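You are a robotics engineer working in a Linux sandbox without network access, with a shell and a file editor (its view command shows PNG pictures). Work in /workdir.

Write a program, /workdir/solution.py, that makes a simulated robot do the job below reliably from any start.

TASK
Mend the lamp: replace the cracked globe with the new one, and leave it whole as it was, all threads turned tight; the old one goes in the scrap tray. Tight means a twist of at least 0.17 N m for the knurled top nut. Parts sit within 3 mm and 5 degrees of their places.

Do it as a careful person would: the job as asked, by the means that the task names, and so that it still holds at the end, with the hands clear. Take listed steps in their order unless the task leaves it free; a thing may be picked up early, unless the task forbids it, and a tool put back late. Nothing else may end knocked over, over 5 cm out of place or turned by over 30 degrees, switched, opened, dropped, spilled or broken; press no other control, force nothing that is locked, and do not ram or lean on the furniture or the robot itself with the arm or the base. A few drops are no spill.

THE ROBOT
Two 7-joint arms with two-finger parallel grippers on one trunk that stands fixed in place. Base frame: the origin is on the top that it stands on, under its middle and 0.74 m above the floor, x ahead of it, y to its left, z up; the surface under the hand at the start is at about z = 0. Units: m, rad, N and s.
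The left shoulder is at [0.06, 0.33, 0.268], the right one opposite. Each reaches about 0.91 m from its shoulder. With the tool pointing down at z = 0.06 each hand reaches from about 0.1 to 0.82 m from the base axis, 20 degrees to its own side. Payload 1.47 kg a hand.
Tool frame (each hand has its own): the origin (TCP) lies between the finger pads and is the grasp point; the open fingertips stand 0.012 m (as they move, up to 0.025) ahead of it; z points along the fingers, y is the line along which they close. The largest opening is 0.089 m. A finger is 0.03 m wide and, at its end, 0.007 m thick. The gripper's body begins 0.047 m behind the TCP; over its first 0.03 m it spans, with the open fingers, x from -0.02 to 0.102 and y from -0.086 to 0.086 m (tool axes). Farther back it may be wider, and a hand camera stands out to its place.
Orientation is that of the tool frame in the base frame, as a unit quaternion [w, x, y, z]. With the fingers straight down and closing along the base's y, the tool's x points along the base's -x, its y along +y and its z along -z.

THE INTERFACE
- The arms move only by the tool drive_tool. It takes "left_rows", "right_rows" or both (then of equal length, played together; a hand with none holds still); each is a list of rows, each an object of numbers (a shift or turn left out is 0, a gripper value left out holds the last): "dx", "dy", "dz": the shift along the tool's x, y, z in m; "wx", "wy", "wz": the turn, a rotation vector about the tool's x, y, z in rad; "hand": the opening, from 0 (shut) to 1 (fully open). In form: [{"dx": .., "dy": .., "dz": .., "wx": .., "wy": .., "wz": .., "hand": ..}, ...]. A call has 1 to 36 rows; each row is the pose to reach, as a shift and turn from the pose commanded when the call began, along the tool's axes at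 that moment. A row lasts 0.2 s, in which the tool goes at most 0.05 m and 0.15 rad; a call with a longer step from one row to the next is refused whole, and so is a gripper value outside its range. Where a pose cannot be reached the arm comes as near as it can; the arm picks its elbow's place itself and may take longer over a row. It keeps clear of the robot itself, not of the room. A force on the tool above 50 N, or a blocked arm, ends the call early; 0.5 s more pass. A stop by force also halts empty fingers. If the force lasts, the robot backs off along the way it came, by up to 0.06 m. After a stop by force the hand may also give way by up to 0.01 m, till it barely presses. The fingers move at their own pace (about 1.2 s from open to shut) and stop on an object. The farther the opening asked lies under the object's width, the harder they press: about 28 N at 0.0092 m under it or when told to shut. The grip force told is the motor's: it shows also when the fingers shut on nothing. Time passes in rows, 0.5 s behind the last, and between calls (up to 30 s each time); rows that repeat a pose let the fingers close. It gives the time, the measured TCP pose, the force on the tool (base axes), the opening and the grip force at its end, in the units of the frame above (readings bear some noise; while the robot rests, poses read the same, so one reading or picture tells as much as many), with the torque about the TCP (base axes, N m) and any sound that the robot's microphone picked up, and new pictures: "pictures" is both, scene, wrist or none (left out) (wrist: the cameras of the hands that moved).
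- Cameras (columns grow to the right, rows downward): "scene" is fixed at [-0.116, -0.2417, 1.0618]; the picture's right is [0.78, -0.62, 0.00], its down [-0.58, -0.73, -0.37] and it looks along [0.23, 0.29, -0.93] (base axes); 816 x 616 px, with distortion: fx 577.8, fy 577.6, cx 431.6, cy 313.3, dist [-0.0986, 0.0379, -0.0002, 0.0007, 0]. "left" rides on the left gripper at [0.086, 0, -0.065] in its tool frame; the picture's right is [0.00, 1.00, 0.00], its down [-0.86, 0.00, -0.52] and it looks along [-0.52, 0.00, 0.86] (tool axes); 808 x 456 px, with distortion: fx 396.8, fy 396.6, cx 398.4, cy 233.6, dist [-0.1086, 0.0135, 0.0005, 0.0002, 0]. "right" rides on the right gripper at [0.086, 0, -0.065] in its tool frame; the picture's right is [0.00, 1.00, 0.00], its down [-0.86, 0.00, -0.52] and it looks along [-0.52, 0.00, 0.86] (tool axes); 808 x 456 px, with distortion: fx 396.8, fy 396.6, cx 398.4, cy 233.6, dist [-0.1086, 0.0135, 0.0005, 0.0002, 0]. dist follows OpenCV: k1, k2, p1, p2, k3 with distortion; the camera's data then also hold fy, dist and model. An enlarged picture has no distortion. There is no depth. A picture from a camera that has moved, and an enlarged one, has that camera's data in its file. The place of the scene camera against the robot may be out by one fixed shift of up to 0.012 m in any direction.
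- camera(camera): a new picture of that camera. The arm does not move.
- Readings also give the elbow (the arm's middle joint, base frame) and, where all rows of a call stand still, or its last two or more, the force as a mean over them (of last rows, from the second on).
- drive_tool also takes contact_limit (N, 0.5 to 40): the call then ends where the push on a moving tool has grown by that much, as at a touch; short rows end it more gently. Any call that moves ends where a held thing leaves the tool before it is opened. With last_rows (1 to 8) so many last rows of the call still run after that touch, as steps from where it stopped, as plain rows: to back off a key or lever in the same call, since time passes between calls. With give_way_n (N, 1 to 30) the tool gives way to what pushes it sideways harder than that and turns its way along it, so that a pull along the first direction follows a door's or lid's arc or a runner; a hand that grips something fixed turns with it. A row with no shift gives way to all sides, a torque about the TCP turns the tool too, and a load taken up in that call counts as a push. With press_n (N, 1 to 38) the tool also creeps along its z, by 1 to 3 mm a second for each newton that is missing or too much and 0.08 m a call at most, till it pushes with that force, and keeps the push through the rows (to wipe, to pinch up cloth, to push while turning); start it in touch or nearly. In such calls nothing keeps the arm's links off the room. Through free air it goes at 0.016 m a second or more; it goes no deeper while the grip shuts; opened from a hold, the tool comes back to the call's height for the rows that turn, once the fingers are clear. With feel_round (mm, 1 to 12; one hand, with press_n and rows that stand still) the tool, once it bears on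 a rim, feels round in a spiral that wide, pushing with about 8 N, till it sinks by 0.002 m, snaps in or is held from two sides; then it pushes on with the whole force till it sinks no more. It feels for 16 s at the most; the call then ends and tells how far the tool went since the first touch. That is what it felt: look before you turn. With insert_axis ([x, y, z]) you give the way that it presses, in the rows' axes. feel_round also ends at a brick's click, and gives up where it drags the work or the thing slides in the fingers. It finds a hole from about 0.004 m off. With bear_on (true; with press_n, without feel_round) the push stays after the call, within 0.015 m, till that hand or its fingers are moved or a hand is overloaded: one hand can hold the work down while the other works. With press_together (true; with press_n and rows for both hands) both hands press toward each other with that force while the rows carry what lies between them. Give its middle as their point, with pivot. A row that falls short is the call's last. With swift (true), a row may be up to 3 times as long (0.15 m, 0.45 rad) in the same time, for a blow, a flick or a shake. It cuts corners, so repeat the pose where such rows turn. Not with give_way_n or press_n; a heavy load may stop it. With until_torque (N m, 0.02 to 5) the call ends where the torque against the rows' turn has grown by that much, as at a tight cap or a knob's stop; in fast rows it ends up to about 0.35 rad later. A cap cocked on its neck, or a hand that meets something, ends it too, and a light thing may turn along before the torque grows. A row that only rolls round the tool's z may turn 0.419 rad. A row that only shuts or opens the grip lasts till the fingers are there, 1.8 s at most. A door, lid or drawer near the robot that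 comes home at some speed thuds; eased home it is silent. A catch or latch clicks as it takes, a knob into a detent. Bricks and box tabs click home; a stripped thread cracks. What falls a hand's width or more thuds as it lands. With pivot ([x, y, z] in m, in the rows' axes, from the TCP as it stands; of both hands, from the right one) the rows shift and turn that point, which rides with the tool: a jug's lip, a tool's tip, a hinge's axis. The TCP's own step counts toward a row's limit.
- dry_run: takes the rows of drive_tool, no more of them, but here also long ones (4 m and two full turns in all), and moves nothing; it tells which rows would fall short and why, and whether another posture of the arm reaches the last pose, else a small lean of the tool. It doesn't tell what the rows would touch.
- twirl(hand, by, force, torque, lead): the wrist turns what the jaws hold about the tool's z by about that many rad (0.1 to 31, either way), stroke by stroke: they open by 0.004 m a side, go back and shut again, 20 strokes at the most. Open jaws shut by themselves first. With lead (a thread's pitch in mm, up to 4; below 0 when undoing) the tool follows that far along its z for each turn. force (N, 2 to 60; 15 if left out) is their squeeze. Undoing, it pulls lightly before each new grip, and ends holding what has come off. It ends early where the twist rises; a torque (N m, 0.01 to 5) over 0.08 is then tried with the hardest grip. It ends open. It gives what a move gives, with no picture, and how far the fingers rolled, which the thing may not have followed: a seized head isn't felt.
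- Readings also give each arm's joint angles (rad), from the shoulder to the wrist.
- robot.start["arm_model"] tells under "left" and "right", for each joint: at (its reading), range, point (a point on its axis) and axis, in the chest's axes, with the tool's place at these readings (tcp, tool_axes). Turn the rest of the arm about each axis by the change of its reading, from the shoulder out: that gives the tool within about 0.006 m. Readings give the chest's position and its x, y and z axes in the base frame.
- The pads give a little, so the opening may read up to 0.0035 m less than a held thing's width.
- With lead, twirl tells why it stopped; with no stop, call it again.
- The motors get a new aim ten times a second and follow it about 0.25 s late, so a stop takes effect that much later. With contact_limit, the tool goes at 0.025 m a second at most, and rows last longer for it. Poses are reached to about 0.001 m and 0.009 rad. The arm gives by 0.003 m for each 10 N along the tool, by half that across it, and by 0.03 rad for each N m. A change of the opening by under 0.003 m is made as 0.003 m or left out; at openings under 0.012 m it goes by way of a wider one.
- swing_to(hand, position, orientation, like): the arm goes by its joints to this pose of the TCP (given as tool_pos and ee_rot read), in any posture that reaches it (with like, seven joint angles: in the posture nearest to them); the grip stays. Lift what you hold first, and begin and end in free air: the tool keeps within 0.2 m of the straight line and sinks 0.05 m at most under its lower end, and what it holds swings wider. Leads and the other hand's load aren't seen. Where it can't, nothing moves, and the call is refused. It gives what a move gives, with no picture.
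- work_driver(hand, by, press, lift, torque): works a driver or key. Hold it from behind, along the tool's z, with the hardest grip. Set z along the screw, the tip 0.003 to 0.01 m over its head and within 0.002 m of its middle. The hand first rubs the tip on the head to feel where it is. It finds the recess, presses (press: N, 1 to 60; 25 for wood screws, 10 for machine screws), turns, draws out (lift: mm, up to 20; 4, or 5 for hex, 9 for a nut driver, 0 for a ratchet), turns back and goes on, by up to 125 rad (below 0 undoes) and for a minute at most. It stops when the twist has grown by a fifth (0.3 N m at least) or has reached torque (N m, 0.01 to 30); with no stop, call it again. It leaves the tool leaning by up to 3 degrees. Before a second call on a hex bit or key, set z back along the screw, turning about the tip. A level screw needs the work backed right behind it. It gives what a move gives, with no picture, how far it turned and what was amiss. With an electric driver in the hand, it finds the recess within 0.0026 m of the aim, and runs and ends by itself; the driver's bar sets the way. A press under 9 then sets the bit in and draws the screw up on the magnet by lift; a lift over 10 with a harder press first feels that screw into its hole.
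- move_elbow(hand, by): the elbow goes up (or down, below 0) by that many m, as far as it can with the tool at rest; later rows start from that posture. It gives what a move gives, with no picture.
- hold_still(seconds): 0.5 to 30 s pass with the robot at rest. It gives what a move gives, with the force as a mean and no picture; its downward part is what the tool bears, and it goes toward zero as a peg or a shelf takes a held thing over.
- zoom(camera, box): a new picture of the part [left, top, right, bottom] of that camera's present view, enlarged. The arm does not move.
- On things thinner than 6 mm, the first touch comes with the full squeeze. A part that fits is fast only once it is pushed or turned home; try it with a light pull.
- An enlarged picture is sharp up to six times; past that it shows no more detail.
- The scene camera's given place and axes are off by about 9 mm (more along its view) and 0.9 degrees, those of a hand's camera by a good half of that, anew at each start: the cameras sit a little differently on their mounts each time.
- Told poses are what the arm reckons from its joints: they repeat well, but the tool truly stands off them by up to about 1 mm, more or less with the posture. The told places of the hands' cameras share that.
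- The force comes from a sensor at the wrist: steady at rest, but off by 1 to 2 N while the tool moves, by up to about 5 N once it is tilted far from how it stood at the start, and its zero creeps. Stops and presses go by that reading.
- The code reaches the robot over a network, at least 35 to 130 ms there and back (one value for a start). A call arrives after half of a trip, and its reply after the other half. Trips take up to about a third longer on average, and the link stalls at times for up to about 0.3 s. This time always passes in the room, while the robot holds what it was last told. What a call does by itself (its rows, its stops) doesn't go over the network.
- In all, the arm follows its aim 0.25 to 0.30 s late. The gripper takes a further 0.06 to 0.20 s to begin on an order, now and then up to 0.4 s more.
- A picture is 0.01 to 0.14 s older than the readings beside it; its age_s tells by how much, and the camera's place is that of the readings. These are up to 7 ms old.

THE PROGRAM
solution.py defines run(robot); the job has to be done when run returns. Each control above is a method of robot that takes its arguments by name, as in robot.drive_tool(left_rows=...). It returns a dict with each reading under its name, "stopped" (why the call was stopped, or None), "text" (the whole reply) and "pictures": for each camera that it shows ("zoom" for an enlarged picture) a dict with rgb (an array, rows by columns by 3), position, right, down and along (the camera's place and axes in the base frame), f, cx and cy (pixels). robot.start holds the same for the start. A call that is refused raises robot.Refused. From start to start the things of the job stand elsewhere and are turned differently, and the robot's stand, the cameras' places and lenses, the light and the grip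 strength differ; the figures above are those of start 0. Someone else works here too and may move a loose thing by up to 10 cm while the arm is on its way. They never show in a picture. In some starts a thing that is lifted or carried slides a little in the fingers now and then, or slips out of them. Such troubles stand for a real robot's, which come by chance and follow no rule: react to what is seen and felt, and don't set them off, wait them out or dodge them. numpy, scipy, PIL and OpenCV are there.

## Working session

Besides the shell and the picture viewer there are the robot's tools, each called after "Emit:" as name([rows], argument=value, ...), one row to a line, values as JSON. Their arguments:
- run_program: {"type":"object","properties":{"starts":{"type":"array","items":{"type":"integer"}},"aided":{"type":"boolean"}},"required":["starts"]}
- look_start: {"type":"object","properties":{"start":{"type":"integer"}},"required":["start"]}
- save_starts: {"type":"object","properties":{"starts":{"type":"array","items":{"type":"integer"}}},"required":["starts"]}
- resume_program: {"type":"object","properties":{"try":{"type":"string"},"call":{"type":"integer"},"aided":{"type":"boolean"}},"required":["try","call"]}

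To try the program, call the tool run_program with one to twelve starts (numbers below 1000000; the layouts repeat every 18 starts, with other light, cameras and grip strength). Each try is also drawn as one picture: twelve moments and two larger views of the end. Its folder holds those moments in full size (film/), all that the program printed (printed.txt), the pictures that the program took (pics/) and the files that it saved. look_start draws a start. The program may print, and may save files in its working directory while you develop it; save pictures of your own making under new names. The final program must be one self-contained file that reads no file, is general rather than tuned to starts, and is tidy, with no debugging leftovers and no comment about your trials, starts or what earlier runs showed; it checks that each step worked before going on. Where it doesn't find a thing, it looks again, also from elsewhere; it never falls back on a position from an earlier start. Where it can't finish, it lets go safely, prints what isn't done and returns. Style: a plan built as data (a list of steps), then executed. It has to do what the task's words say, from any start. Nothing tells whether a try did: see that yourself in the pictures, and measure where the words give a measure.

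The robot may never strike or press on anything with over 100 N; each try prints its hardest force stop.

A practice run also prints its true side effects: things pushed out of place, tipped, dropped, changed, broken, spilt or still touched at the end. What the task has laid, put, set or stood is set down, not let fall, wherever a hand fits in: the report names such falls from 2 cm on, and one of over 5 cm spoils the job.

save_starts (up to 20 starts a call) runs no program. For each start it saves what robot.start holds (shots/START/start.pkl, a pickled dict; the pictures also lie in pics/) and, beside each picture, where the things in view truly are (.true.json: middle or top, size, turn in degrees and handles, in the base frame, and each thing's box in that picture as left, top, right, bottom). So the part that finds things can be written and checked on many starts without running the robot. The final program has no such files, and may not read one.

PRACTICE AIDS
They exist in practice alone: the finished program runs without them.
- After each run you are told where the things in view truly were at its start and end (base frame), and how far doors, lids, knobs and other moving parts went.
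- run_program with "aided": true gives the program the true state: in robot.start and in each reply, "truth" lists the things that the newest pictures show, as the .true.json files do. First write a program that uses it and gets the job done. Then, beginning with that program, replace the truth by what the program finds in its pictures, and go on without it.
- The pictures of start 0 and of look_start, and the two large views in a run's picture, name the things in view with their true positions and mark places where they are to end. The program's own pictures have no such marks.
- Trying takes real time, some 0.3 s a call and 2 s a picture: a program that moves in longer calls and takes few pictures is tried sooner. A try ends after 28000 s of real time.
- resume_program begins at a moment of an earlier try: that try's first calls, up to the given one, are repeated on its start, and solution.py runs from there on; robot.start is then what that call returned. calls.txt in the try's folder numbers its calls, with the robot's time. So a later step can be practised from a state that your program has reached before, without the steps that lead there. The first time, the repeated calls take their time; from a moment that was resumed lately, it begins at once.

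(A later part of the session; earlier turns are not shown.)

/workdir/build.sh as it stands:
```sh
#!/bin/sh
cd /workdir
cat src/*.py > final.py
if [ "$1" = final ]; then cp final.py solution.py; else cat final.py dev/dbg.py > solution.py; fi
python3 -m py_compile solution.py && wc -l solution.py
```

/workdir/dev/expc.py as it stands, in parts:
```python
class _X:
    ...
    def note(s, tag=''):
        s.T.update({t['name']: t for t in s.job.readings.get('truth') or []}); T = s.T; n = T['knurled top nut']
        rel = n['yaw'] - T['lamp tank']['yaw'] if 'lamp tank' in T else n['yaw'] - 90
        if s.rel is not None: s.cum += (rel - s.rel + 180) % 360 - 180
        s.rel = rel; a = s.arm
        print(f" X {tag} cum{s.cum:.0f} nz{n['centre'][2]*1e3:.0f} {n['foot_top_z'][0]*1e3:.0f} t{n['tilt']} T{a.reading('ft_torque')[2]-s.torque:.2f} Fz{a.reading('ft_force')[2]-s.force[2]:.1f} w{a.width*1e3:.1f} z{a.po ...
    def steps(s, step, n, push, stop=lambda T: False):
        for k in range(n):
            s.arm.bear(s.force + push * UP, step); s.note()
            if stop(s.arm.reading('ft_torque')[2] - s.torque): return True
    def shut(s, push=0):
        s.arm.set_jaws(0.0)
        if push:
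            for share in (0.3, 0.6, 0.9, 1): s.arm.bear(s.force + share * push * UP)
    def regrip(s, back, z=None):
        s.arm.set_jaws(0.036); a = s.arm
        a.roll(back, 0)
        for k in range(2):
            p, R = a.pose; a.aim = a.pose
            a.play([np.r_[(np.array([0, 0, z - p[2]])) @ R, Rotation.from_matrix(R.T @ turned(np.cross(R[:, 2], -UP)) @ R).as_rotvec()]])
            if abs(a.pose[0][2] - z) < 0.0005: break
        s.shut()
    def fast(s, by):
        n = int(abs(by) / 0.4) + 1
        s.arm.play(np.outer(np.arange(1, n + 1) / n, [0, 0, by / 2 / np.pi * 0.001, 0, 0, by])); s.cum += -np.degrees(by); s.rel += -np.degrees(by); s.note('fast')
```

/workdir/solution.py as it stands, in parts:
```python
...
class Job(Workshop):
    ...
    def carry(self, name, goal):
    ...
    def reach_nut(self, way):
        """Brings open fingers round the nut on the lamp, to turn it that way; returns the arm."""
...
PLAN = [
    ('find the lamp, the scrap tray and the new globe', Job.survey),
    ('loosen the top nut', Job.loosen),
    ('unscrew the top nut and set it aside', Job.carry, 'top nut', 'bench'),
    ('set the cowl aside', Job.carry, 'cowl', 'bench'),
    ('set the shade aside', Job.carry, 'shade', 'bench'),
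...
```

```bash
cd /workdir; grep " X " runs/033_start45/log.txt | cut -c4-100 | sed 's/ t0//; s/ w23.2//; s/ 214//' | paste - - - | cut -c1-220; tail -3 runs/033_start45/log.txt | cut -c1-200
```

```text
begin cum0 nz224 T0.00 Fz0.0 w44.4 z241.6 cowl-88 sh179 tank71	flats [24.8 24.  24. ] 0.39	 cum47 nz224 T-0.05 Fz12.2 z241.4 cowl-88 sh179 tank71
 cum51 nz224 T-0.05 Fz10.5 z241.4 cowl-88 sh179 tank71	 cum54 nz224 T-0.05 Fz10.5 z241.4 cowl-88 sh179 tank71	 cum57 nz224 T-0.03 Fz12.4 z241.4 cowl-88 sh179 tank71
 cum61 nz224 T-0.03 Fz10.4 z241.4 cowl-88 sh179 tank71	 cum64 nz224 T-0.01 Fz10.2 z241.4 cowl-88 sh179 tank71	 cum61 nz224 T0.03 Fz12.6 z241.4 cowl-88 sh179 tank71
 cum58 nz224 T0.04 Fz10.4 z241.4 cowl-88 sh179 tank71	 cum54 nz224 T0.04 Fz10.2 z241.4 cowl-88 sh179 tank71	 cum51 nz224 T0.05 Fz10.4 z241.4 cowl-88 sh179 tank71
 cum47 nz224 T0.05 Fz12.3 z241.3 cowl-88 sh179 tank71	 cum44 nz223 T0.05 Fz10.2 z241.3 cowl-88 sh179 tank71	 cum41 nz223 T0.10 Fz12.2 z241.3 cowl-88 sh179 tank71
 cum37 nz223 T0.10 Fz10.2 z241.3 cowl-88 sh179 tank71	 cum34 nz223 T0.08 Fz10.1 z241.3 cowl-88 sh179 tank71	 cum30 nz223 T0.11 Fz11.5 z241.3 cowl-88 sh179 tank71
 cum27 nz223 T0.15 Fz10.1 z241.3 cowl-88 sh178 tank71	 cum23 nz223 T0.13 Fz12.6 z241.2 cowl-88 sh178 tank71	 cum20 nz223 T0.18 Fz10.4 z241.2 cowl-88 sh178 tank71
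 cum17 nz223 T0.17 Fz9.9 z241.2 cowl-88 sh178 tank71	 cum13 nz223 T0.19 Fz12.4 z241.2 cowl-88 sh178 tank71	 cum10 nz223 T0.26 Fz10.2 z241.2 cowl-88 sh178 tank71
 cum7 nz223 T0.28 Fz10.6 z241.2 cowl-88 sh178 tank71	 cum4 nz223 T0.30 Fz11.5 z241.1 cowl-88 sh178 tank71	 cum4 nz223 T-0.31 Fz10.5 z240.8 cowl-88 sh178 tank71
 cum7 nz223 T-0.27 Fz10.9 z240.7 cowl-88 sh178 tank71	 cum11 nz223 T-0.17 Fz10.9 z240.7 cowl-88 sh178 tank71	 cum14 nz223 T-0.17 Fz10.7 z240.7 cowl-88 sh178 tank71
 cum17 nz223 T-0.14 Fz9.5 z240.7 cowl-88 sh178 tank72	 cum20 nz223 T-0.12 Fz12.5 z240.7 cowl-88 sh178 tank72	 cum24 nz223 T-0.12 Fz10.4 z240.7 cowl-88 sh178 tank72
 cum27 nz223 T-0.13 Fz11.3 z240.7 cowl-88 sh178 tank72	 cum31 nz223 T-0.10 Fz12.1 z240.7 cowl-88 sh178 tank72	 cum34 nz223 T-0.09 Fz10.4 z240.7 cowl-88 sh179 tank72
 cum38 nz223 T-0.07 Fz10.1 z240.7 cowl-88 sh179 tank72	 cum41 nz223 T-0.07 Fz12.3 z240.7 cowl-88 sh179 tank72	 cum38 nz223 T0.08 Fz9.6 z240.7 cowl-88 sh179 tank72
 cum35 nz223 T0.09 Fz12.1 z240.7 cowl-88 sh179 tank72	 cum31 nz223 T0.10 Fz9.9 z240.6 cowl-88 sh178 tank72	 cum28 nz223 T0.13 Fz12.7 z240.6 cowl-88 sh178 tank72
 cum25 nz223 T0.13 Fz9.2 z240.5 cowl-88 sh178 tank72	 cum22 nz223 T0.12 Fz12.7 z240.5 cowl-88 sh178 tank72	 cum18 nz223 T0.15 Fz10.7 z240.5 cowl-88 sh178 tank72
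 cum16 nz223 T0.17 Fz10.5 z240.5 cowl-88 sh178 tank71	 cum12 nz223 T0.22 Fz11.1 z240.5 cowl-88 sh178 tank71	 cum10 nz223 T0.23 Fz10.4 z240.4 cowl-88 sh178 tank71
 cum7 nz223 T0.20 Fz10.5 z240.3 cowl-88 sh178 tank71	 cum4 nz223 T0.31 Fz12.2 z240.3 cowl-88 sh178 tank71	 cum3 nz223 T0.12 Fz1.8 z240.3 cowl-88 sh178 tank71
 cum3 nz223 T0.01 Fz1.0 z240.3 cowl-88 sh179 tank71	light	 cum3 nz223 T-0.01 Fz3.4 z240.3 cowl-88 sh178 tank71
 cum3 nz223 T-0.17 Fz5.6 z240.4 cowl-86 sh178 tank73	 cum3 nz223 T-0.12 Fz4.4 z240.4 cowl-84 sh178 tank76	 cum4 nz223 T-0.08 Fz4.9 z240.1 cowl-81 sh178 tank78
 cum6 nz223 T-0.24 Fz5.2 z240.3 cowl-79 sh178 tank80	 cum7 nz223 T-0.16 Fz4.3 z240.3 cowl-78 sh178 tank82	 cum9 nz223 T-0.15 Fz6.8 z240.4 cowl-76 sh178 tank83
 cum13 nz223 T-0.16 Fz5.5 z240.4 cowl-76 sh178 tank83	 cum15 nz223 T-0.11 Fz3.1 z240.1 cowl-75 sh178 tank84	 cum18 nz223 T-0.15 Fz5.2 z240.1 cowl-75 sh178 tank85
 cum21 nz223 T-0.12 Fz5.0 z240.1 cowl-75 sh178 tank85	 cum25 nz223 T-0.12 Fz5.2 z240.1 cowl-75 sh178 tank85	 cum28 nz223 T-0.10 Fz4.1 z240.1 cowl-75 sh179 tank85
 cum28 nz223 T-0.04 Fz0.8 z240.1 cowl-75 sh178 tank85	 cum28 nz223 T-0.03 Fz0.2 z240.1 cowl-75 sh179 tank85	 cum27 nz223 T0.12 Fz0.2 z240.2 cowl-76 sh178 tank83
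 cum24 nz223 T0.07 Fz-0.3 z240.1 cowl-76 sh178 tank83	 cum22 nz223 T0.10 Fz0.1 z240.1 cowl-79 sh178 tank81	 cum22 nz223 T0.06 Fz-0.2 z240.1 cowl-81 sh178 tank78
 cum22 nz223 T0.10 Fz-0.2 z240.1 cowl-84 sh178 tank75	 cum20 nz223 T0.10 Fz0.0 z240.1 cowl-86 sh178 tank73	 cum20 nz223 T0.06 Fz-0.2 z240.1 cowl-89 sh178 tank70
 cum20 nz223 T0.12 Fz0.1 z240.1 cowl-92 sh178 tank67	 cum18 nz223 T0.06 Fz0.2 z240.1 cowl-94 sh178 tank65	 cum17 nz223 T0.05 Fz0.1 z240.2 cowl-98 sh178 tank62
 cum18 nz223 T0.13 Fz-0.2 z240.2 cowl-100 sh178 tank59	 cum17 nz223 T0.02 Fz0.4 z240.3 cowl-103 sh179 tank56	 cum17 nz223 T-0.02 Fz6.0 z240.2 cowl-103 sh178 tank56
 cum17 nz223 T-0.01 Fz8.7 z240.2 cowl-103 sh178 tank56	 cum14 nz223 T0.21 Fz9.9 z240.2 cowl-103 sh178 tank56	 cum11 nz223 T0.24 Fz11.9 z240.1 cowl-103 sh178 tank56
 cum8 nz223 T0.22 Fz9.6 z240.1 cowl-103 sh178 tank56	 cum5 nz223 T0.18 Fz11.7 z240.0 cowl-103 sh178 tank56	 cum2 nz223 T0.31 Fz12.0 z240.0 cowl-103 sh178 tank56
 cum2 nz223 T0.22 Fz2.7 z239.8 cowl-103 sh178 tank56	 cum1 nz223 T0.17 Fz1.9 z239.8 cowl-104 sh178 tank56	on cowl
 cum2 nz223 T0.01 Fz7.0 w23.6 z238.8 cowl-104 sh178 tank55	 cum2 nz223 T0.04 Fz10.1 z238.8 cowl-104 sh178 tank55	 cum2 nz223 T0.03 Fz11.5 z238.7 cowl-104 sh178 tank55
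 cum2 nz223 T0.03 Fz11.7 z238.7 cowl-104 sh178 tank55	 cum2 nz223 T0.05 Fz8.9 z238.7 cowl-104 sh178 tank55	 cum5 nz223 T-0.19 Fz13.6 z238.7 cowl-104 sh178 tank55
 cum7 nz223 T-0.21 Fz10.4 z238.7 cowl-103 sh178 tank56	 cum10 nz223 T-0.30 Fz11.6 z238.7 cowl-103 sh178 tank56	 cum13 nz223 T-0.22 Fz8.9 z238.9 cowl-102 sh178 tank57
 cum16 nz223 T-0.25 Fz11.7 z238.9 cowl-102 sh178 tank57	 cum19 nz223 T-0.20 Fz11.8 z238.9 cowl-102 sh178 tank57	 cum23 nz223 T-0.11 Fz10.7 z238.9 cowl-102 sh178 tank57
 cum26 nz223 T-0.12 Fz12.4 z238.9 cowl-102 sh178 tank57	 cum30 nz223 T-0.11 Fz8.7 z238.9 cowl-102 sh178 tank57	 cum33 nz223 T-0.09 Fz10.7 z238.9 cowl-102 sh178 tank57
 cum31 nz223 T0.13 Fz11.4 z238.9 cowl-102 sh178 tank57	 cum27 nz223 T0.16 Fz10.5 z238.9 cowl-102 sh178 tank57	 cum24 nz223 T0.13 Fz11.4 z238.9 cowl-102 sh178 tank57
 cum20 nz223 T0.15 Fz10.5 z238.9 cowl-102 sh178 tank57	 cum17 nz223 T0.15 Fz11.3 z238.9 cowl-102 sh178 tank57	 cum14 nz223 T0.15 Fz10.5 z238.9 cowl-102 sh178 tank57
 cum10 nz223 T0.20 Fz11.7 z238.9 cowl-102 sh178 tank57	 cum6 nz223 T0.21 Fz10.7 z238.8 cowl-102 sh178 tank57	 cum3 nz223 T0.23 Fz11.6 z238.9 cowl-102 sh178 tank57
 cum0 nz223 T0.18 Fz11.1 z238.9 cowl-102 sh178 tank57	 cum-4 nz223 T0.20 Fz11.8 z238.8 cowl-102 sh178 tank57	 cum-7 nz223 T0.20 Fz11.1 z238.8 cowl-103 sh178 tank57
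 cum-10 nz223 T0.23 Fz11.9 z238.8 cowl-103 sh178 tank57	 cum-13 nz223 T0.22 Fz9.6 z238.8 cowl-103 sh178 tank56	 cum-16 nz223 T0.33 Fz11.7 z238.8 cowl-103 sh178 tank56
 X  cum-16 nz223 214 t0 T0.33 Fz11.7 w23.2 z238.8 cowl-103 sh178 tank56
The lamp is mended.
real 293 cpu 1 sim 729.6 pics 38 MB 188
```

```bash
cd /workdir; cat > dev/exp10.py <<'E'
def exp(job):
    if 'top nut' not in job.stack: job.carry('top nut', 'lamp')
    arm = job.reach_nut(1); x = _X(job, arm); x.cum = 2243 - 183
    z = lambda: 0.2201 - (2243 - x.cum) / 360e3 + 0.0278
    x.shut(); x.steps(0.1963, 16, 0)
    while x.cum > 400: x.regrip(-3.14, z()); x.fast(3.14)
    for k in range(4):
        x.regrip(-3.14, z())
        if x.steps(0.1963, 16, 0, lambda T: T > 0.06): break
    x.steps(0, 3, 11)
    x.steps(0.08, 14, 11, lambda T: T > 0.25)
    x.steps(-0.08, 10, 11)
PLAN[4:] = [('exp', exp)]
E
sed -i "s/cowl{T\['vent cowl'\]\['yaw'\]:.0f}/cowl{T.get('vent cowl',n)['yaw']:.0f}/" dev/expc.py
./build.sh; cat dev/expc.py dev/exp10.py >> solution.py; ls runs/024_start45/state_4_* | sed 's#^#/workdir/#' > dev/resume.txt
```

```text
1577 solution.py
```

Emit:
resume_program(try="024_start45", call=64, aided=true)

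```text
start 45: the program ran to its end; ended at 453 s after 125 calls; force stops 0; side effects: lamp nut is still touched; picture: runs/034_start45/film.png
truly, at the start (base frame, m): new globe middle [0.391, 0.502, 0.04], turned 16.0 degrees; lamp shade middle [0.42, 0.3, 0.179], turned 90.0 degrees; vent cowl middle [0.42, 0.3, 0.207], turned 90.0 degrees; knurled top nut middle [0.42, 0.3, 0.224], turned 90.0 degrees; cracked globe middle [0.42, 0.3, 0.134], turned 90.0 degrees; scrap tray top [0.47, 0.04, 0.004], turned 128.0 degrees; lamp leaflet middle [0.218, 0.022, 0.133], turned 96.0 degrees
truly, at the end (base frame, m): new globe middle [0.391, 0.502, 0.04], turned 16.0 degrees; lamp shade middle [0.418, 0.301, 0.179], turned 79.0 degrees; vent cowl middle [0.486, 0.466, 0.007], turned -39.0 degrees; knurled top nut middle [0.418, 0.302, 0.224], turned -121.0 degrees; cracked globe middle [0.418, 0.301, 0.134], turned 79.0 degrees; scrap tray top [0.47, 0.04, 0.004], turned 128.0 degrees; lamp tank middle [0.418, 0.302, 0.112], turned 79.0 degrees; scrap tray middle [0.47, 0.04, 0.02], turned 128.0 degrees; lamp leaflet middle [0.223, 0.024, 0.133], turned 95.0 degrees
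The lamp is mended.
real 284 cpu 4 sim 452.7 pics 20 MB 195
```

```bash
cd /workdir; grep " X " runs/034_start45/log.txt | cut -c4-100 | sed 's/ t0//; s/ w23.2//; s/ cowl.*//' | paste - - - - | cut -c1-220; tail -3 runs/034_start45/log.txt | cut -c1-200
```

```text
begin cum0 nz229 220 T0.00 Fz0.0 w44.8 z247.2	 cum2048 nz229 220 T0.02 Fz0.4 w24.4 z247.0	 cum2037 nz229 220 T-0.01 Fz-2.2 w24.4 z247.2	 cum2026 nz229 219 T0.00 Fz0.0 w24.4 z247.2
 cum2015 nz229 219 T-0.01 Fz-0.5 w24.4 z247.1	 cum2003 nz229 219 T0.00 Fz0.1 w24.4 z247.1	 cum1993 nz229 219 T0.02 Fz-0.3 w24.0 z247.1	 cum1982 nz229 219 T-0.02 Fz0.1 w24.0 z247.0
 cum1970 nz229 219 T0.01 Fz2.3 w24.0 z247.0	 cum1959 nz229 219 T0.01 Fz0.0 w24.0 z247.0	 cum1948 nz229 219 T0.00 Fz-0.2 w24.0 z246.9	 cum1937 nz229 219 T-0.04 Fz-0.1 w24.0 z247.0
 cum1927 nz229 219 T-0.01 Fz-0.5 w24.0 z247.2	 cum1927 nz229 219 T0.01 Fz-0.4 z247.1	 cum1917 nz229 219 T0.01 Fz-0.2 z247.1	 cum1906 nz229 219 T-0.01 Fz-0.3 z247.2
 cum1898 nz229 219 T-0.02 Fz-0.5 z247.1	fast cum1718 nz228 219 T-0.02 Fz0.5 z246.7	fast cum1539 nz228 218 T-0.03 Fz0.0 z245.6	fast cum1359 nz227 218 T-0.04 Fz0.2 z244.7
fast cum1180 nz227 217 T-0.01 Fz-0.4 z245.7	fast cum1000 nz226 217 T-0.01 Fz-0.3 z244.7	fast cum820 nz226 216 T-0.04 Fz-0.3 z243.3	fast cum640 nz225 216 T0.00 Fz0.2 z243.2
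fast cum460 nz225 215 T0.00 Fz0.5 z242.7	fast cum280 nz224 215 T-0.03 Fz-0.4 z242.4	 cum269 nz224 215 T0.00 Fz-0.1 z242.4	 cum257 nz224 215 T0.01 Fz0.2 z242.4
 cum246 nz224 215 T0.01 Fz0.0 z242.4	 cum235 nz224 214 T-0.02 Fz0.0 z242.3	 cum224 nz224 214 T0.00 Fz-0.1 z242.3	 cum212 nz224 214 T-0.03 Fz0.0 z242.3
 cum201 nz224 214 T-0.01 Fz-0.3 z242.2	 cum190 nz224 214 T-0.01 Fz0.1 z242.2	 cum178 nz224 214 T-0.01 Fz-0.2 z242.3	 cum167 nz224 214 T-0.03 Fz0.3 z242.2
 cum156 nz224 214 T0.00 Fz0.0 z242.2	 cum145 nz224 214 T-0.02 Fz-0.3 z242.2	 cum133 nz224 214 T-0.01 Fz0.0 z242.1	 cum122 nz224 214 T-0.02 Fz0.1 z242.1
 cum111 nz224 214 T-0.01 Fz-0.2 z242.1	 cum100 nz224 214 T0.11 Fz-0.1 z242.1	 cum100 nz224 214 T0.03 Fz7.8 z242.0	 cum100 nz224 214 T0.03 Fz10.0 z242.0
 cum100 nz224 214 T0.05 Fz11.9 z242.0	 cum96 nz224 214 T0.16 Fz11.5 z241.9	 cum91 nz224 214 T0.18 Fz9.9 z241.9	 cum87 nz224 214 T0.21 Fz10.5 z241.9
 cum83 nz224 214 T0.23 Fz12.2 z241.8	 cum81 nz224 214 T0.39 Fz9.9 z241.7	 cum83 nz224 214 T-0.25 Fz11.3 z241.5	 cum86 nz224 214 T-0.23 Fz10.0 z241.3
 cum90 nz224 214 T-0.24 Fz12.0 z241.3	 cum95 nz224 214 T-0.19 Fz9.9 z241.3	 cum99 nz224 214 T-0.15 Fz10.8 z241.3	 cum104 nz224 214 T-0.08 Fz11.4 z241.3
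 cum108 nz224 214 T-0.05 Fz11.0 z241.3	 cum113 nz224 214 T-0.04 Fz11.7 z241.3	 cum118 nz224 214 T-0.04 Fz8.7 z241.3	 cum122 nz224 214 T-0.04 Fz11.7 z241.3
 X  cum122 nz224 214 t0 T-0.04 Fz11.7 w23.2 z241.3 cowl-39 sh179 tank79
The lamp is mended.
real 284 cpu 4 sim 452.7 pics 20 MB 195
```

```bash
cd /workdir; awk '/put_on_lamp/,/ X begin/' runs/034_start45/log.txt | sed 's/ q\[[^]]*\]//; s/STOP[^<]*/STOP /' | cut -c1-200 | head -24;  ls runs/024_start45/state_8_* | sed 's#^#/workdir/#' > dev/resume.txt; sed -i 's/^PLAN\[4:\]/PLAN[8:]/' dev/exp10.py; ./build.sh; cat dev/expc.py dev/exp10.py >> solution.py
```

```text
 put_on_lamp left cost 2.8 roll 3.2
  #73 t301 l rows2 wz0.00  p[408.4 294.4 271.5] e[0.3 0.2 0.2] r[-2 -2 1] w24.8/28 F[0.0 0.0 -0.9] T-0.01 <nut [409 294 254] y-149 t0>
  #74 camera {'camera': 'left'}
    fit nut v[17] foot[408.5 294.4 245.3] d[-0.2 -0.0 -0.6] tilt[-2 2] found 0.44
    fit nut v[17] foot[407.0 293.8 244.3] d[-1.6 -0.1 0.4] tilt[21 12] found 0.74
    fit lamp v[17] foot[419.3 299.5 -0.0] d[-0.3 0.2 -0.0] tilt[0 0] found 0.93
  #75 t302 l rows1 wz0.00  p[419.7 299.7 271.2] e[0.4 0.2 0.5] r[-2 -2 1] w24.8/28 F[-0.4 -0.1 -1.0] T-0.01 <nut [420 300 254] y-149 t0>
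  #76 t303 l rows3 wz0.00 {'contact': 5} p[419.6 299.6 255.3] e[0.3 0.1 -0.4] r[-3 -3 1] w24.8/28 F[-0.1 -0.5 -0.5] T-0.01 <nut [420 300 238] y-149 t0>
  #77 t305 l rows10 wz0.00 {'contact': 3.5} p[419.7 299.2 246.8] e[0.4 -0.3 10.4] r[-2 -0 1] w24.8/28 F[0.1 -0.6 -0.2] T-0.01 STOP <nut [420 299 230] y-149 t0>
  #78 t310 l rows13 wz3.20 {'press_n': 4, 'until_t': 0.08} p[420.2 299.6 246.1] e[0.9 0.1 -0.7] r[-6 -3 -1] w24.8/27 F[1.6 -1.8 3.2] T0.00
  #79 t312 l rows12 wz0.00 {'contact': np.float64(8.6)} p[419.4 300.1 246.3] e[0.1 0.6 -11.8] r[-0 2 -0] w24.8/28 F[1.0 0.6 -3.2] T-0.02 STOP 
  #80 t312 l rows1 wz0.00  p[419.7 300.1 246.3] e[0.4 0.6 0.2] r[-1 4 -0] w24.8/28 F[1.0 2.2 -1.0] T-0.04
  #81 t314 l rows1 wz0.00  p[419.0 299.3 246.3] e[-0.3 -0.2 0.2] r[-0 2 -0] w44.8/0 F[-0.5 -0.2 -0.6] T-0.01
  #82 t315 l rows3 wz0.00  p[418.9 299.5 340.3] e[-0.4 0.0 0.3] r[-0 2 -0] w44.8/0 F[-0.2 -0.1 -0.2] T-0.01
 travel left cost 3.4 roll 3.2
  #83 t320 l swing  p[419.0 299.3 340.2] e[-0.3 -0.2 0.2] r[-0 -0 0] w44.8/0 F[-0.1 -0.1 -0.1] T-0.01
  #84 camera {'camera': 'left'}
    fit lamp v[18] foot[419.0 300.2 -0.0] d[-0.3 0.7 -0.0] tilt[-0 -0] found 0.72
  #85 t321 l rows2 wz0.00  p[418.9 300.1 279.1] e[-0.1 -0.1 -0.6] r[-0 2 -2] w44.8/0 F[-0.2 -0.6 -0.2] T0.00
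  #86 camera {'camera': 'left'}
    fit lamp v[19] foot[418.7 300.0 -0.0] d[-0.4 -0.2 0.0] tilt[0 -0] found 0.75
  #87 t323 l rows7 wz0.00 {'contact': 5} p[418.7 299.7 247.2] e[0.0 -0.3 -0.3] r[-0 -0 -2] w44.8/0 F[-0.2 -0.4 -0.2] T0.00
 X begin cum0 nz229 220 t0 T0.00 Fz0.0 w44.8 z247.2 cowl-39 sh179 tank91
1577 solution.py
```

Emit:
resume_program(try="024_start45", call=127, aided=true)

```text
start 45: the program ran to its end; ended at 568 s after 131 calls; force stops 0; side effects: lamp nut is still touched; picture: runs/035_start45/film.png
truly, at the start (base frame, m): new globe middle [0.391, 0.502, 0.04], turned 16.0 degrees; lamp shade middle [0.42, 0.3, 0.179], turned 90.0 degrees; vent cowl middle [0.42, 0.3, 0.207], turned 90.0 degrees; knurled top nut middle [0.42, 0.3, 0.224], turned 90.0 degrees; cracked globe middle [0.42, 0.3, 0.134], turned 90.0 degrees; scrap tray top [0.47, 0.04, 0.004], turned 128.0 degrees; lamp leaflet middle [0.218, 0.022, 0.133], turned 96.0 degrees
truly, at the end (base frame, m): new globe middle [0.42, 0.3, 0.134], turned -24.0 degrees; lamp shade middle [0.419, 0.299, 0.179], turned 82.0 degrees; vent cowl middle [0.486, 0.466, 0.007], turned -39.0 degrees; knurled top nut middle [0.419, 0.3, 0.224], turned -132.0 degrees; cracked globe middle [0.469, 0.042, 0.044], turned -31.0 degrees; scrap tray top [0.47, 0.04, 0.004], turned 128.0 degrees; lamp tank middle [0.419, 0.3, 0.112], turned 84.0 degrees; scrap tray middle [0.47, 0.04, 0.02], turned 128.0 degrees; lamp leaflet middle [0.223, 0.024, 0.133], turned 95.0 degrees
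The lamp is mended.
real 250 cpu 3 sim 568.3 pics 33 MB 195
```

```bash
cd /workdir; awk '/put_on_lamp/,/ X begin/' runs/035_start45/log.txt | sed 's/ q\[[^]]*\]//; s/STOP[^<]*/STOP /' | cut -c1-200 | grep "#" | head -12; grep " X " runs/035_start45/log.txt | cut -c4-100 | sed 's/ t0//; s/ w23.2//; s/ cowl.*//' | paste - - - - | cut -c1-220; tail -3 runs/035_start45/log.txt | cut -c1-200
```

```text
  #136 t413 l rows2 wz0.00  p[407.9 293.7 271.3] e[-0.3 0.1 0.0] r[3 -3 -6] w24.8/28 F[-0.2 0.1 -1.6] T-0.01 <nut [408 294 254] y-150 t0>
  #137 camera {'camera': 'left'}
  #138 t414 l rows1 wz0.00  p[419.7 298.9 270.9] e[0.2 0.5 0.0] r[2 0 4] w24.8/28 F[-0.4 -0.1 -1.1] T0.00 <nut [420 299 254] y-149 t0>
  #139 t415 l rows3 wz0.00 {'contact': 5} p[420.5 298.6 255.0] e[1.0 0.2 -0.9] r[2 0 4] w24.8/28 F[-0.4 -0.1 -1.1] T-0.02 <nut [421 299 238] y-149 t0>
  #140 t417 l rows10 wz0.00 {'contact': 3.5} p[419.7 298.9 247.8] e[0.2 0.5 11.2] r[2 0 4] w24.8/28 F[-1.1 0.9 -0.7] T-0.01 STOP <nut [420 299 231] y-149 t0>
  #141 t420 l rows13 wz3.20 {'press_n': 4, 'until_t': 0.08} p[421.1 298.4 246.3] e[1.6 -0.0 -1.5] r[1 -8 -3] w24.8/28 F[2.0 1.6 2.7] T0.01 <new [422 298 134] y-18 t0> <shade [421 297 179] y88 t0> <nut
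  #142 t423 l rows12 wz0.00 {'contact': np.float64(8.35)} p[419.2 298.9 246.3] e[-0.3 0.5 -12.0] r[4 1 2] w24.8/27 F[0.2 1.5 -2.4] T-0.03 STOP <new [420 299 134] y-18 t0> <shade [419 298 179] y88 t0> 
  #143 t423 l rows1 wz0.00  p[420.0 298.7 246.5] e[0.5 0.3 0.2] r[6 3 0] w24.8/27 F[-1.4 1.9 0.0] T-0.03
  #144 t425 l rows1 wz0.00  p[420.0 298.2 246.7] e[0.5 -0.2 0.4] r[6 3 0] w44.8/0 F[-0.3 -0.5 -0.3] T-0.02
  #145 t426 l rows3 wz0.00  p[420.3 298.0 340.5] e[0.8 -0.4 0.5] r[4 1 -2] w44.8/0 F[-0.5 -0.1 -0.5] T-0.03
  #146 t430 l swing  p[420.2 298.5 340.0] e[0.3 0.2 0.0] r[-2 -0 -1] w44.8/0 F[-0.3 -0.3 0.0] T-0.02
  #147 camera {'camera': 'left'}
begin cum0 nz229 220 T0.00 Fz0.0 w44.8 z246.8	 cum2049 nz229 220 T0.02 Fz-0.3 w24.4 z247.0	 cum2038 nz229 220 T0.01 Fz-0.4 w24.4 z246.9	 cum2027 nz229 219 T0.01 Fz-0.1 w24.4 z246.9
 cum2016 nz229 219 T0.01 Fz-0.4 w24.4 z246.9	 cum2005 nz229 219 T0.02 Fz0.1 w24.4 z246.8	 cum1993 nz229 219 T-0.02 Fz-0.3 w24.4 z246.8	 cum1982 nz229 219 T0.02 Fz-0.5 w24.4 z246.8
 cum1971 nz229 219 T-0.02 Fz-0.3 w24.0 z246.7	 cum1960 nz229 219 T-0.01 Fz-0.2 w24.0 z246.7	 cum1949 nz229 219 T0.02 Fz0.5 w24.0 z246.7	 cum1938 nz229 219 T-0.02 Fz-0.2 w24.0 z246.6
 cum1927 nz229 219 T0.01 Fz-0.4 w24.0 z246.5	 cum1915 nz229 219 T-0.02 Fz-0.4 w24.0 z246.5	 cum1906 nz229 219 T0.01 Fz2.2 w24.0 z246.4	 cum1900 nz229 219 T0.00 Fz-0.3 z246.4
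 cum1889 nz229 219 T0.00 Fz-0.3 z246.4	fast cum1709 nz228 219 T0.01 Fz-0.2 z246.3	fast cum1529 nz228 218 T-0.03 Fz-0.3 z245.7	fast cum1349 nz227 218 T-0.01 Fz0.0 z245.5
fast cum1169 nz227 217 T-0.02 Fz-0.3 z245.3	fast cum990 nz226 217 T-0.03 Fz-0.3 z244.8	fast cum810 nz226 216 T-0.01 Fz-0.4 z244.0	fast cum630 nz225 216 T0.00 Fz3.4 z244.8
fast cum450 nz225 215 T-0.01 Fz-0.4 z242.5	fast cum270 nz224 215 T0.01 Fz0.1 z242.1	 cum259 nz224 215 T0.02 Fz-0.1 z242.6	 cum248 nz224 215 T-0.01 Fz-0.3 z242.6
 cum237 nz224 215 T-0.01 Fz1.5 z242.6	 cum225 nz224 214 T-0.01 Fz0.0 z242.5	 cum214 nz224 214 T-0.02 Fz-0.3 z242.5	 cum203 nz224 214 T0.02 Fz-0.2 z242.5
 cum192 nz224 214 T-0.02 Fz-0.4 z242.4	 cum181 nz224 214 T-0.01 Fz0.0 z242.4	 cum169 nz224 214 T-0.02 Fz-0.4 z242.4	 cum158 nz224 214 T-0.02 Fz-0.2 z242.4
 cum147 nz224 214 T0.01 Fz0.1 z242.3	 cum136 nz224 214 T0.02 Fz-0.1 z242.3	 cum124 nz224 214 T-0.01 Fz-0.4 z242.3	 cum113 nz224 214 T0.01 Fz-0.3 z242.2
 cum102 nz224 214 T-0.01 Fz0.1 z242.2	 cum91 nz224 214 T0.00 Fz-0.2 z242.2	 cum80 nz224 214 T0.16 Fz-0.3 z241.0	 cum80 nz224 214 T0.11 Fz7.3 z241.0
 cum80 nz224 214 T0.10 Fz11.0 z241.0	 cum80 nz224 214 T0.07 Fz10.8 z241.0	 cum76 nz224 214 T0.17 Fz10.8 z240.9	 cum71 nz224 214 T0.24 Fz10.7 z240.9
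 cum66 nz224 214 T0.23 Fz10.5 z240.9	 cum65 nz224 214 T0.20 Fz10.7 z240.8	 cum66 nz224 214 T0.37 Fz10.6 w23.6 z240.6	 cum66 nz224 214 T-0.23 Fz10.5 z240.3
 cum71 nz224 214 T-0.26 Fz9.4 z240.2	 cum74 nz224 214 T-0.23 Fz12.5 z240.2	 cum78 nz224 214 T-0.19 Fz10.8 z240.1	 cum83 nz224 214 T-0.15 Fz9.0 z240.2
 cum88 nz224 214 T-0.10 Fz11.5 z240.1	 cum92 nz224 214 T-0.05 Fz12.5 z240.1	 cum97 nz224 214 T-0.04 Fz10.1 z240.1	 cum101 nz224 214 T-0.03 Fz11.4 z240.0
 cum106 nz224 214 T-0.05 Fz9.4 z240.0			
 X  cum106 nz224 214 t0 T-0.05 Fz9.4 w23.2 z240.0 cowl-39 sh179 tank84
The lamp is mended.
real 250 cpu 3 sim 568.3 pics 33 MB 195
```

```bash
cd /workdir; ls; wc -l src/*.py; cat build.sh; cat src/a_head.py
```

```text
__pycache__
build.sh
dev
final.py
pics
runs
shots
solution.py
src
start0
   47 src/a_head.py
  153 src/b_shapes.py
  163 src/c_vision.py
   68 src/d_search.py
   99 src/e_chain.py
   52 src/f_room.py
  127 src/g_route.py
  141 src/h_arm.py
  208 src/i_job.py
  414 src/j_work.py
 1472 total
#!/bin/sh
cd /workdir
cat src/*.py > final.py
if [ "$1" = final ]; then cp final.py solution.py; else cat final.py dev/dbg.py > solution.py; fi
python3 -m py_compile solution.py && wc -l solution.py
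"""Mend the lamp: strip it, swap the cracked globe for the new one, and build it up again."""
import itertools
from collections import namedtuple
from contextlib import suppress

import cv2
import numpy as np
from scipy import ndimage
from scipy.sparse.csgraph import dijkstra
from scipy.spatial.transform import Rotation

UP = np.array([0.0, 0.0, 1.0])
DOWNWARD = np.diag([-1.0, 1.0, -1.0])
CIRCLE = np.array([(np.cos(a), np.sin(a)) for a in np.arange(20) * np.pi / 10])


class Trouble(Exception):
    """A step did not work out as it should."""


def unit(v):
    return v / np.linalg.norm(v, axis=-1, keepdims=True)


def turned(rotvec):
    return Rotation.from_rotvec(rotvec).as_matrix()


def roll_between(axes, other_axes):
    turn = axes.T @ other_axes
    return np.arctan2(turn[1, 0], turn[0, 0])


def ramp(x, low, high):
    return np.clip((x - low) / (high - low), 0, 1)


def frame_of(axis):
    """Three axes as columns, the last along the given one."""
    first = unit(np.cross([0, 1, 0] if abs(axis[1]) < 0.9 else [1, 0, 0], axis))
    return np.column_stack([first, np.cross(axis, first), axis])


def fingertip(width):
    """How far the fingertips stand ahead of the TCP at this opening."""
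    return np.sqrt(0.055 ** 2 - (width / 2 - 0.009) ** 2) - 0.030
```

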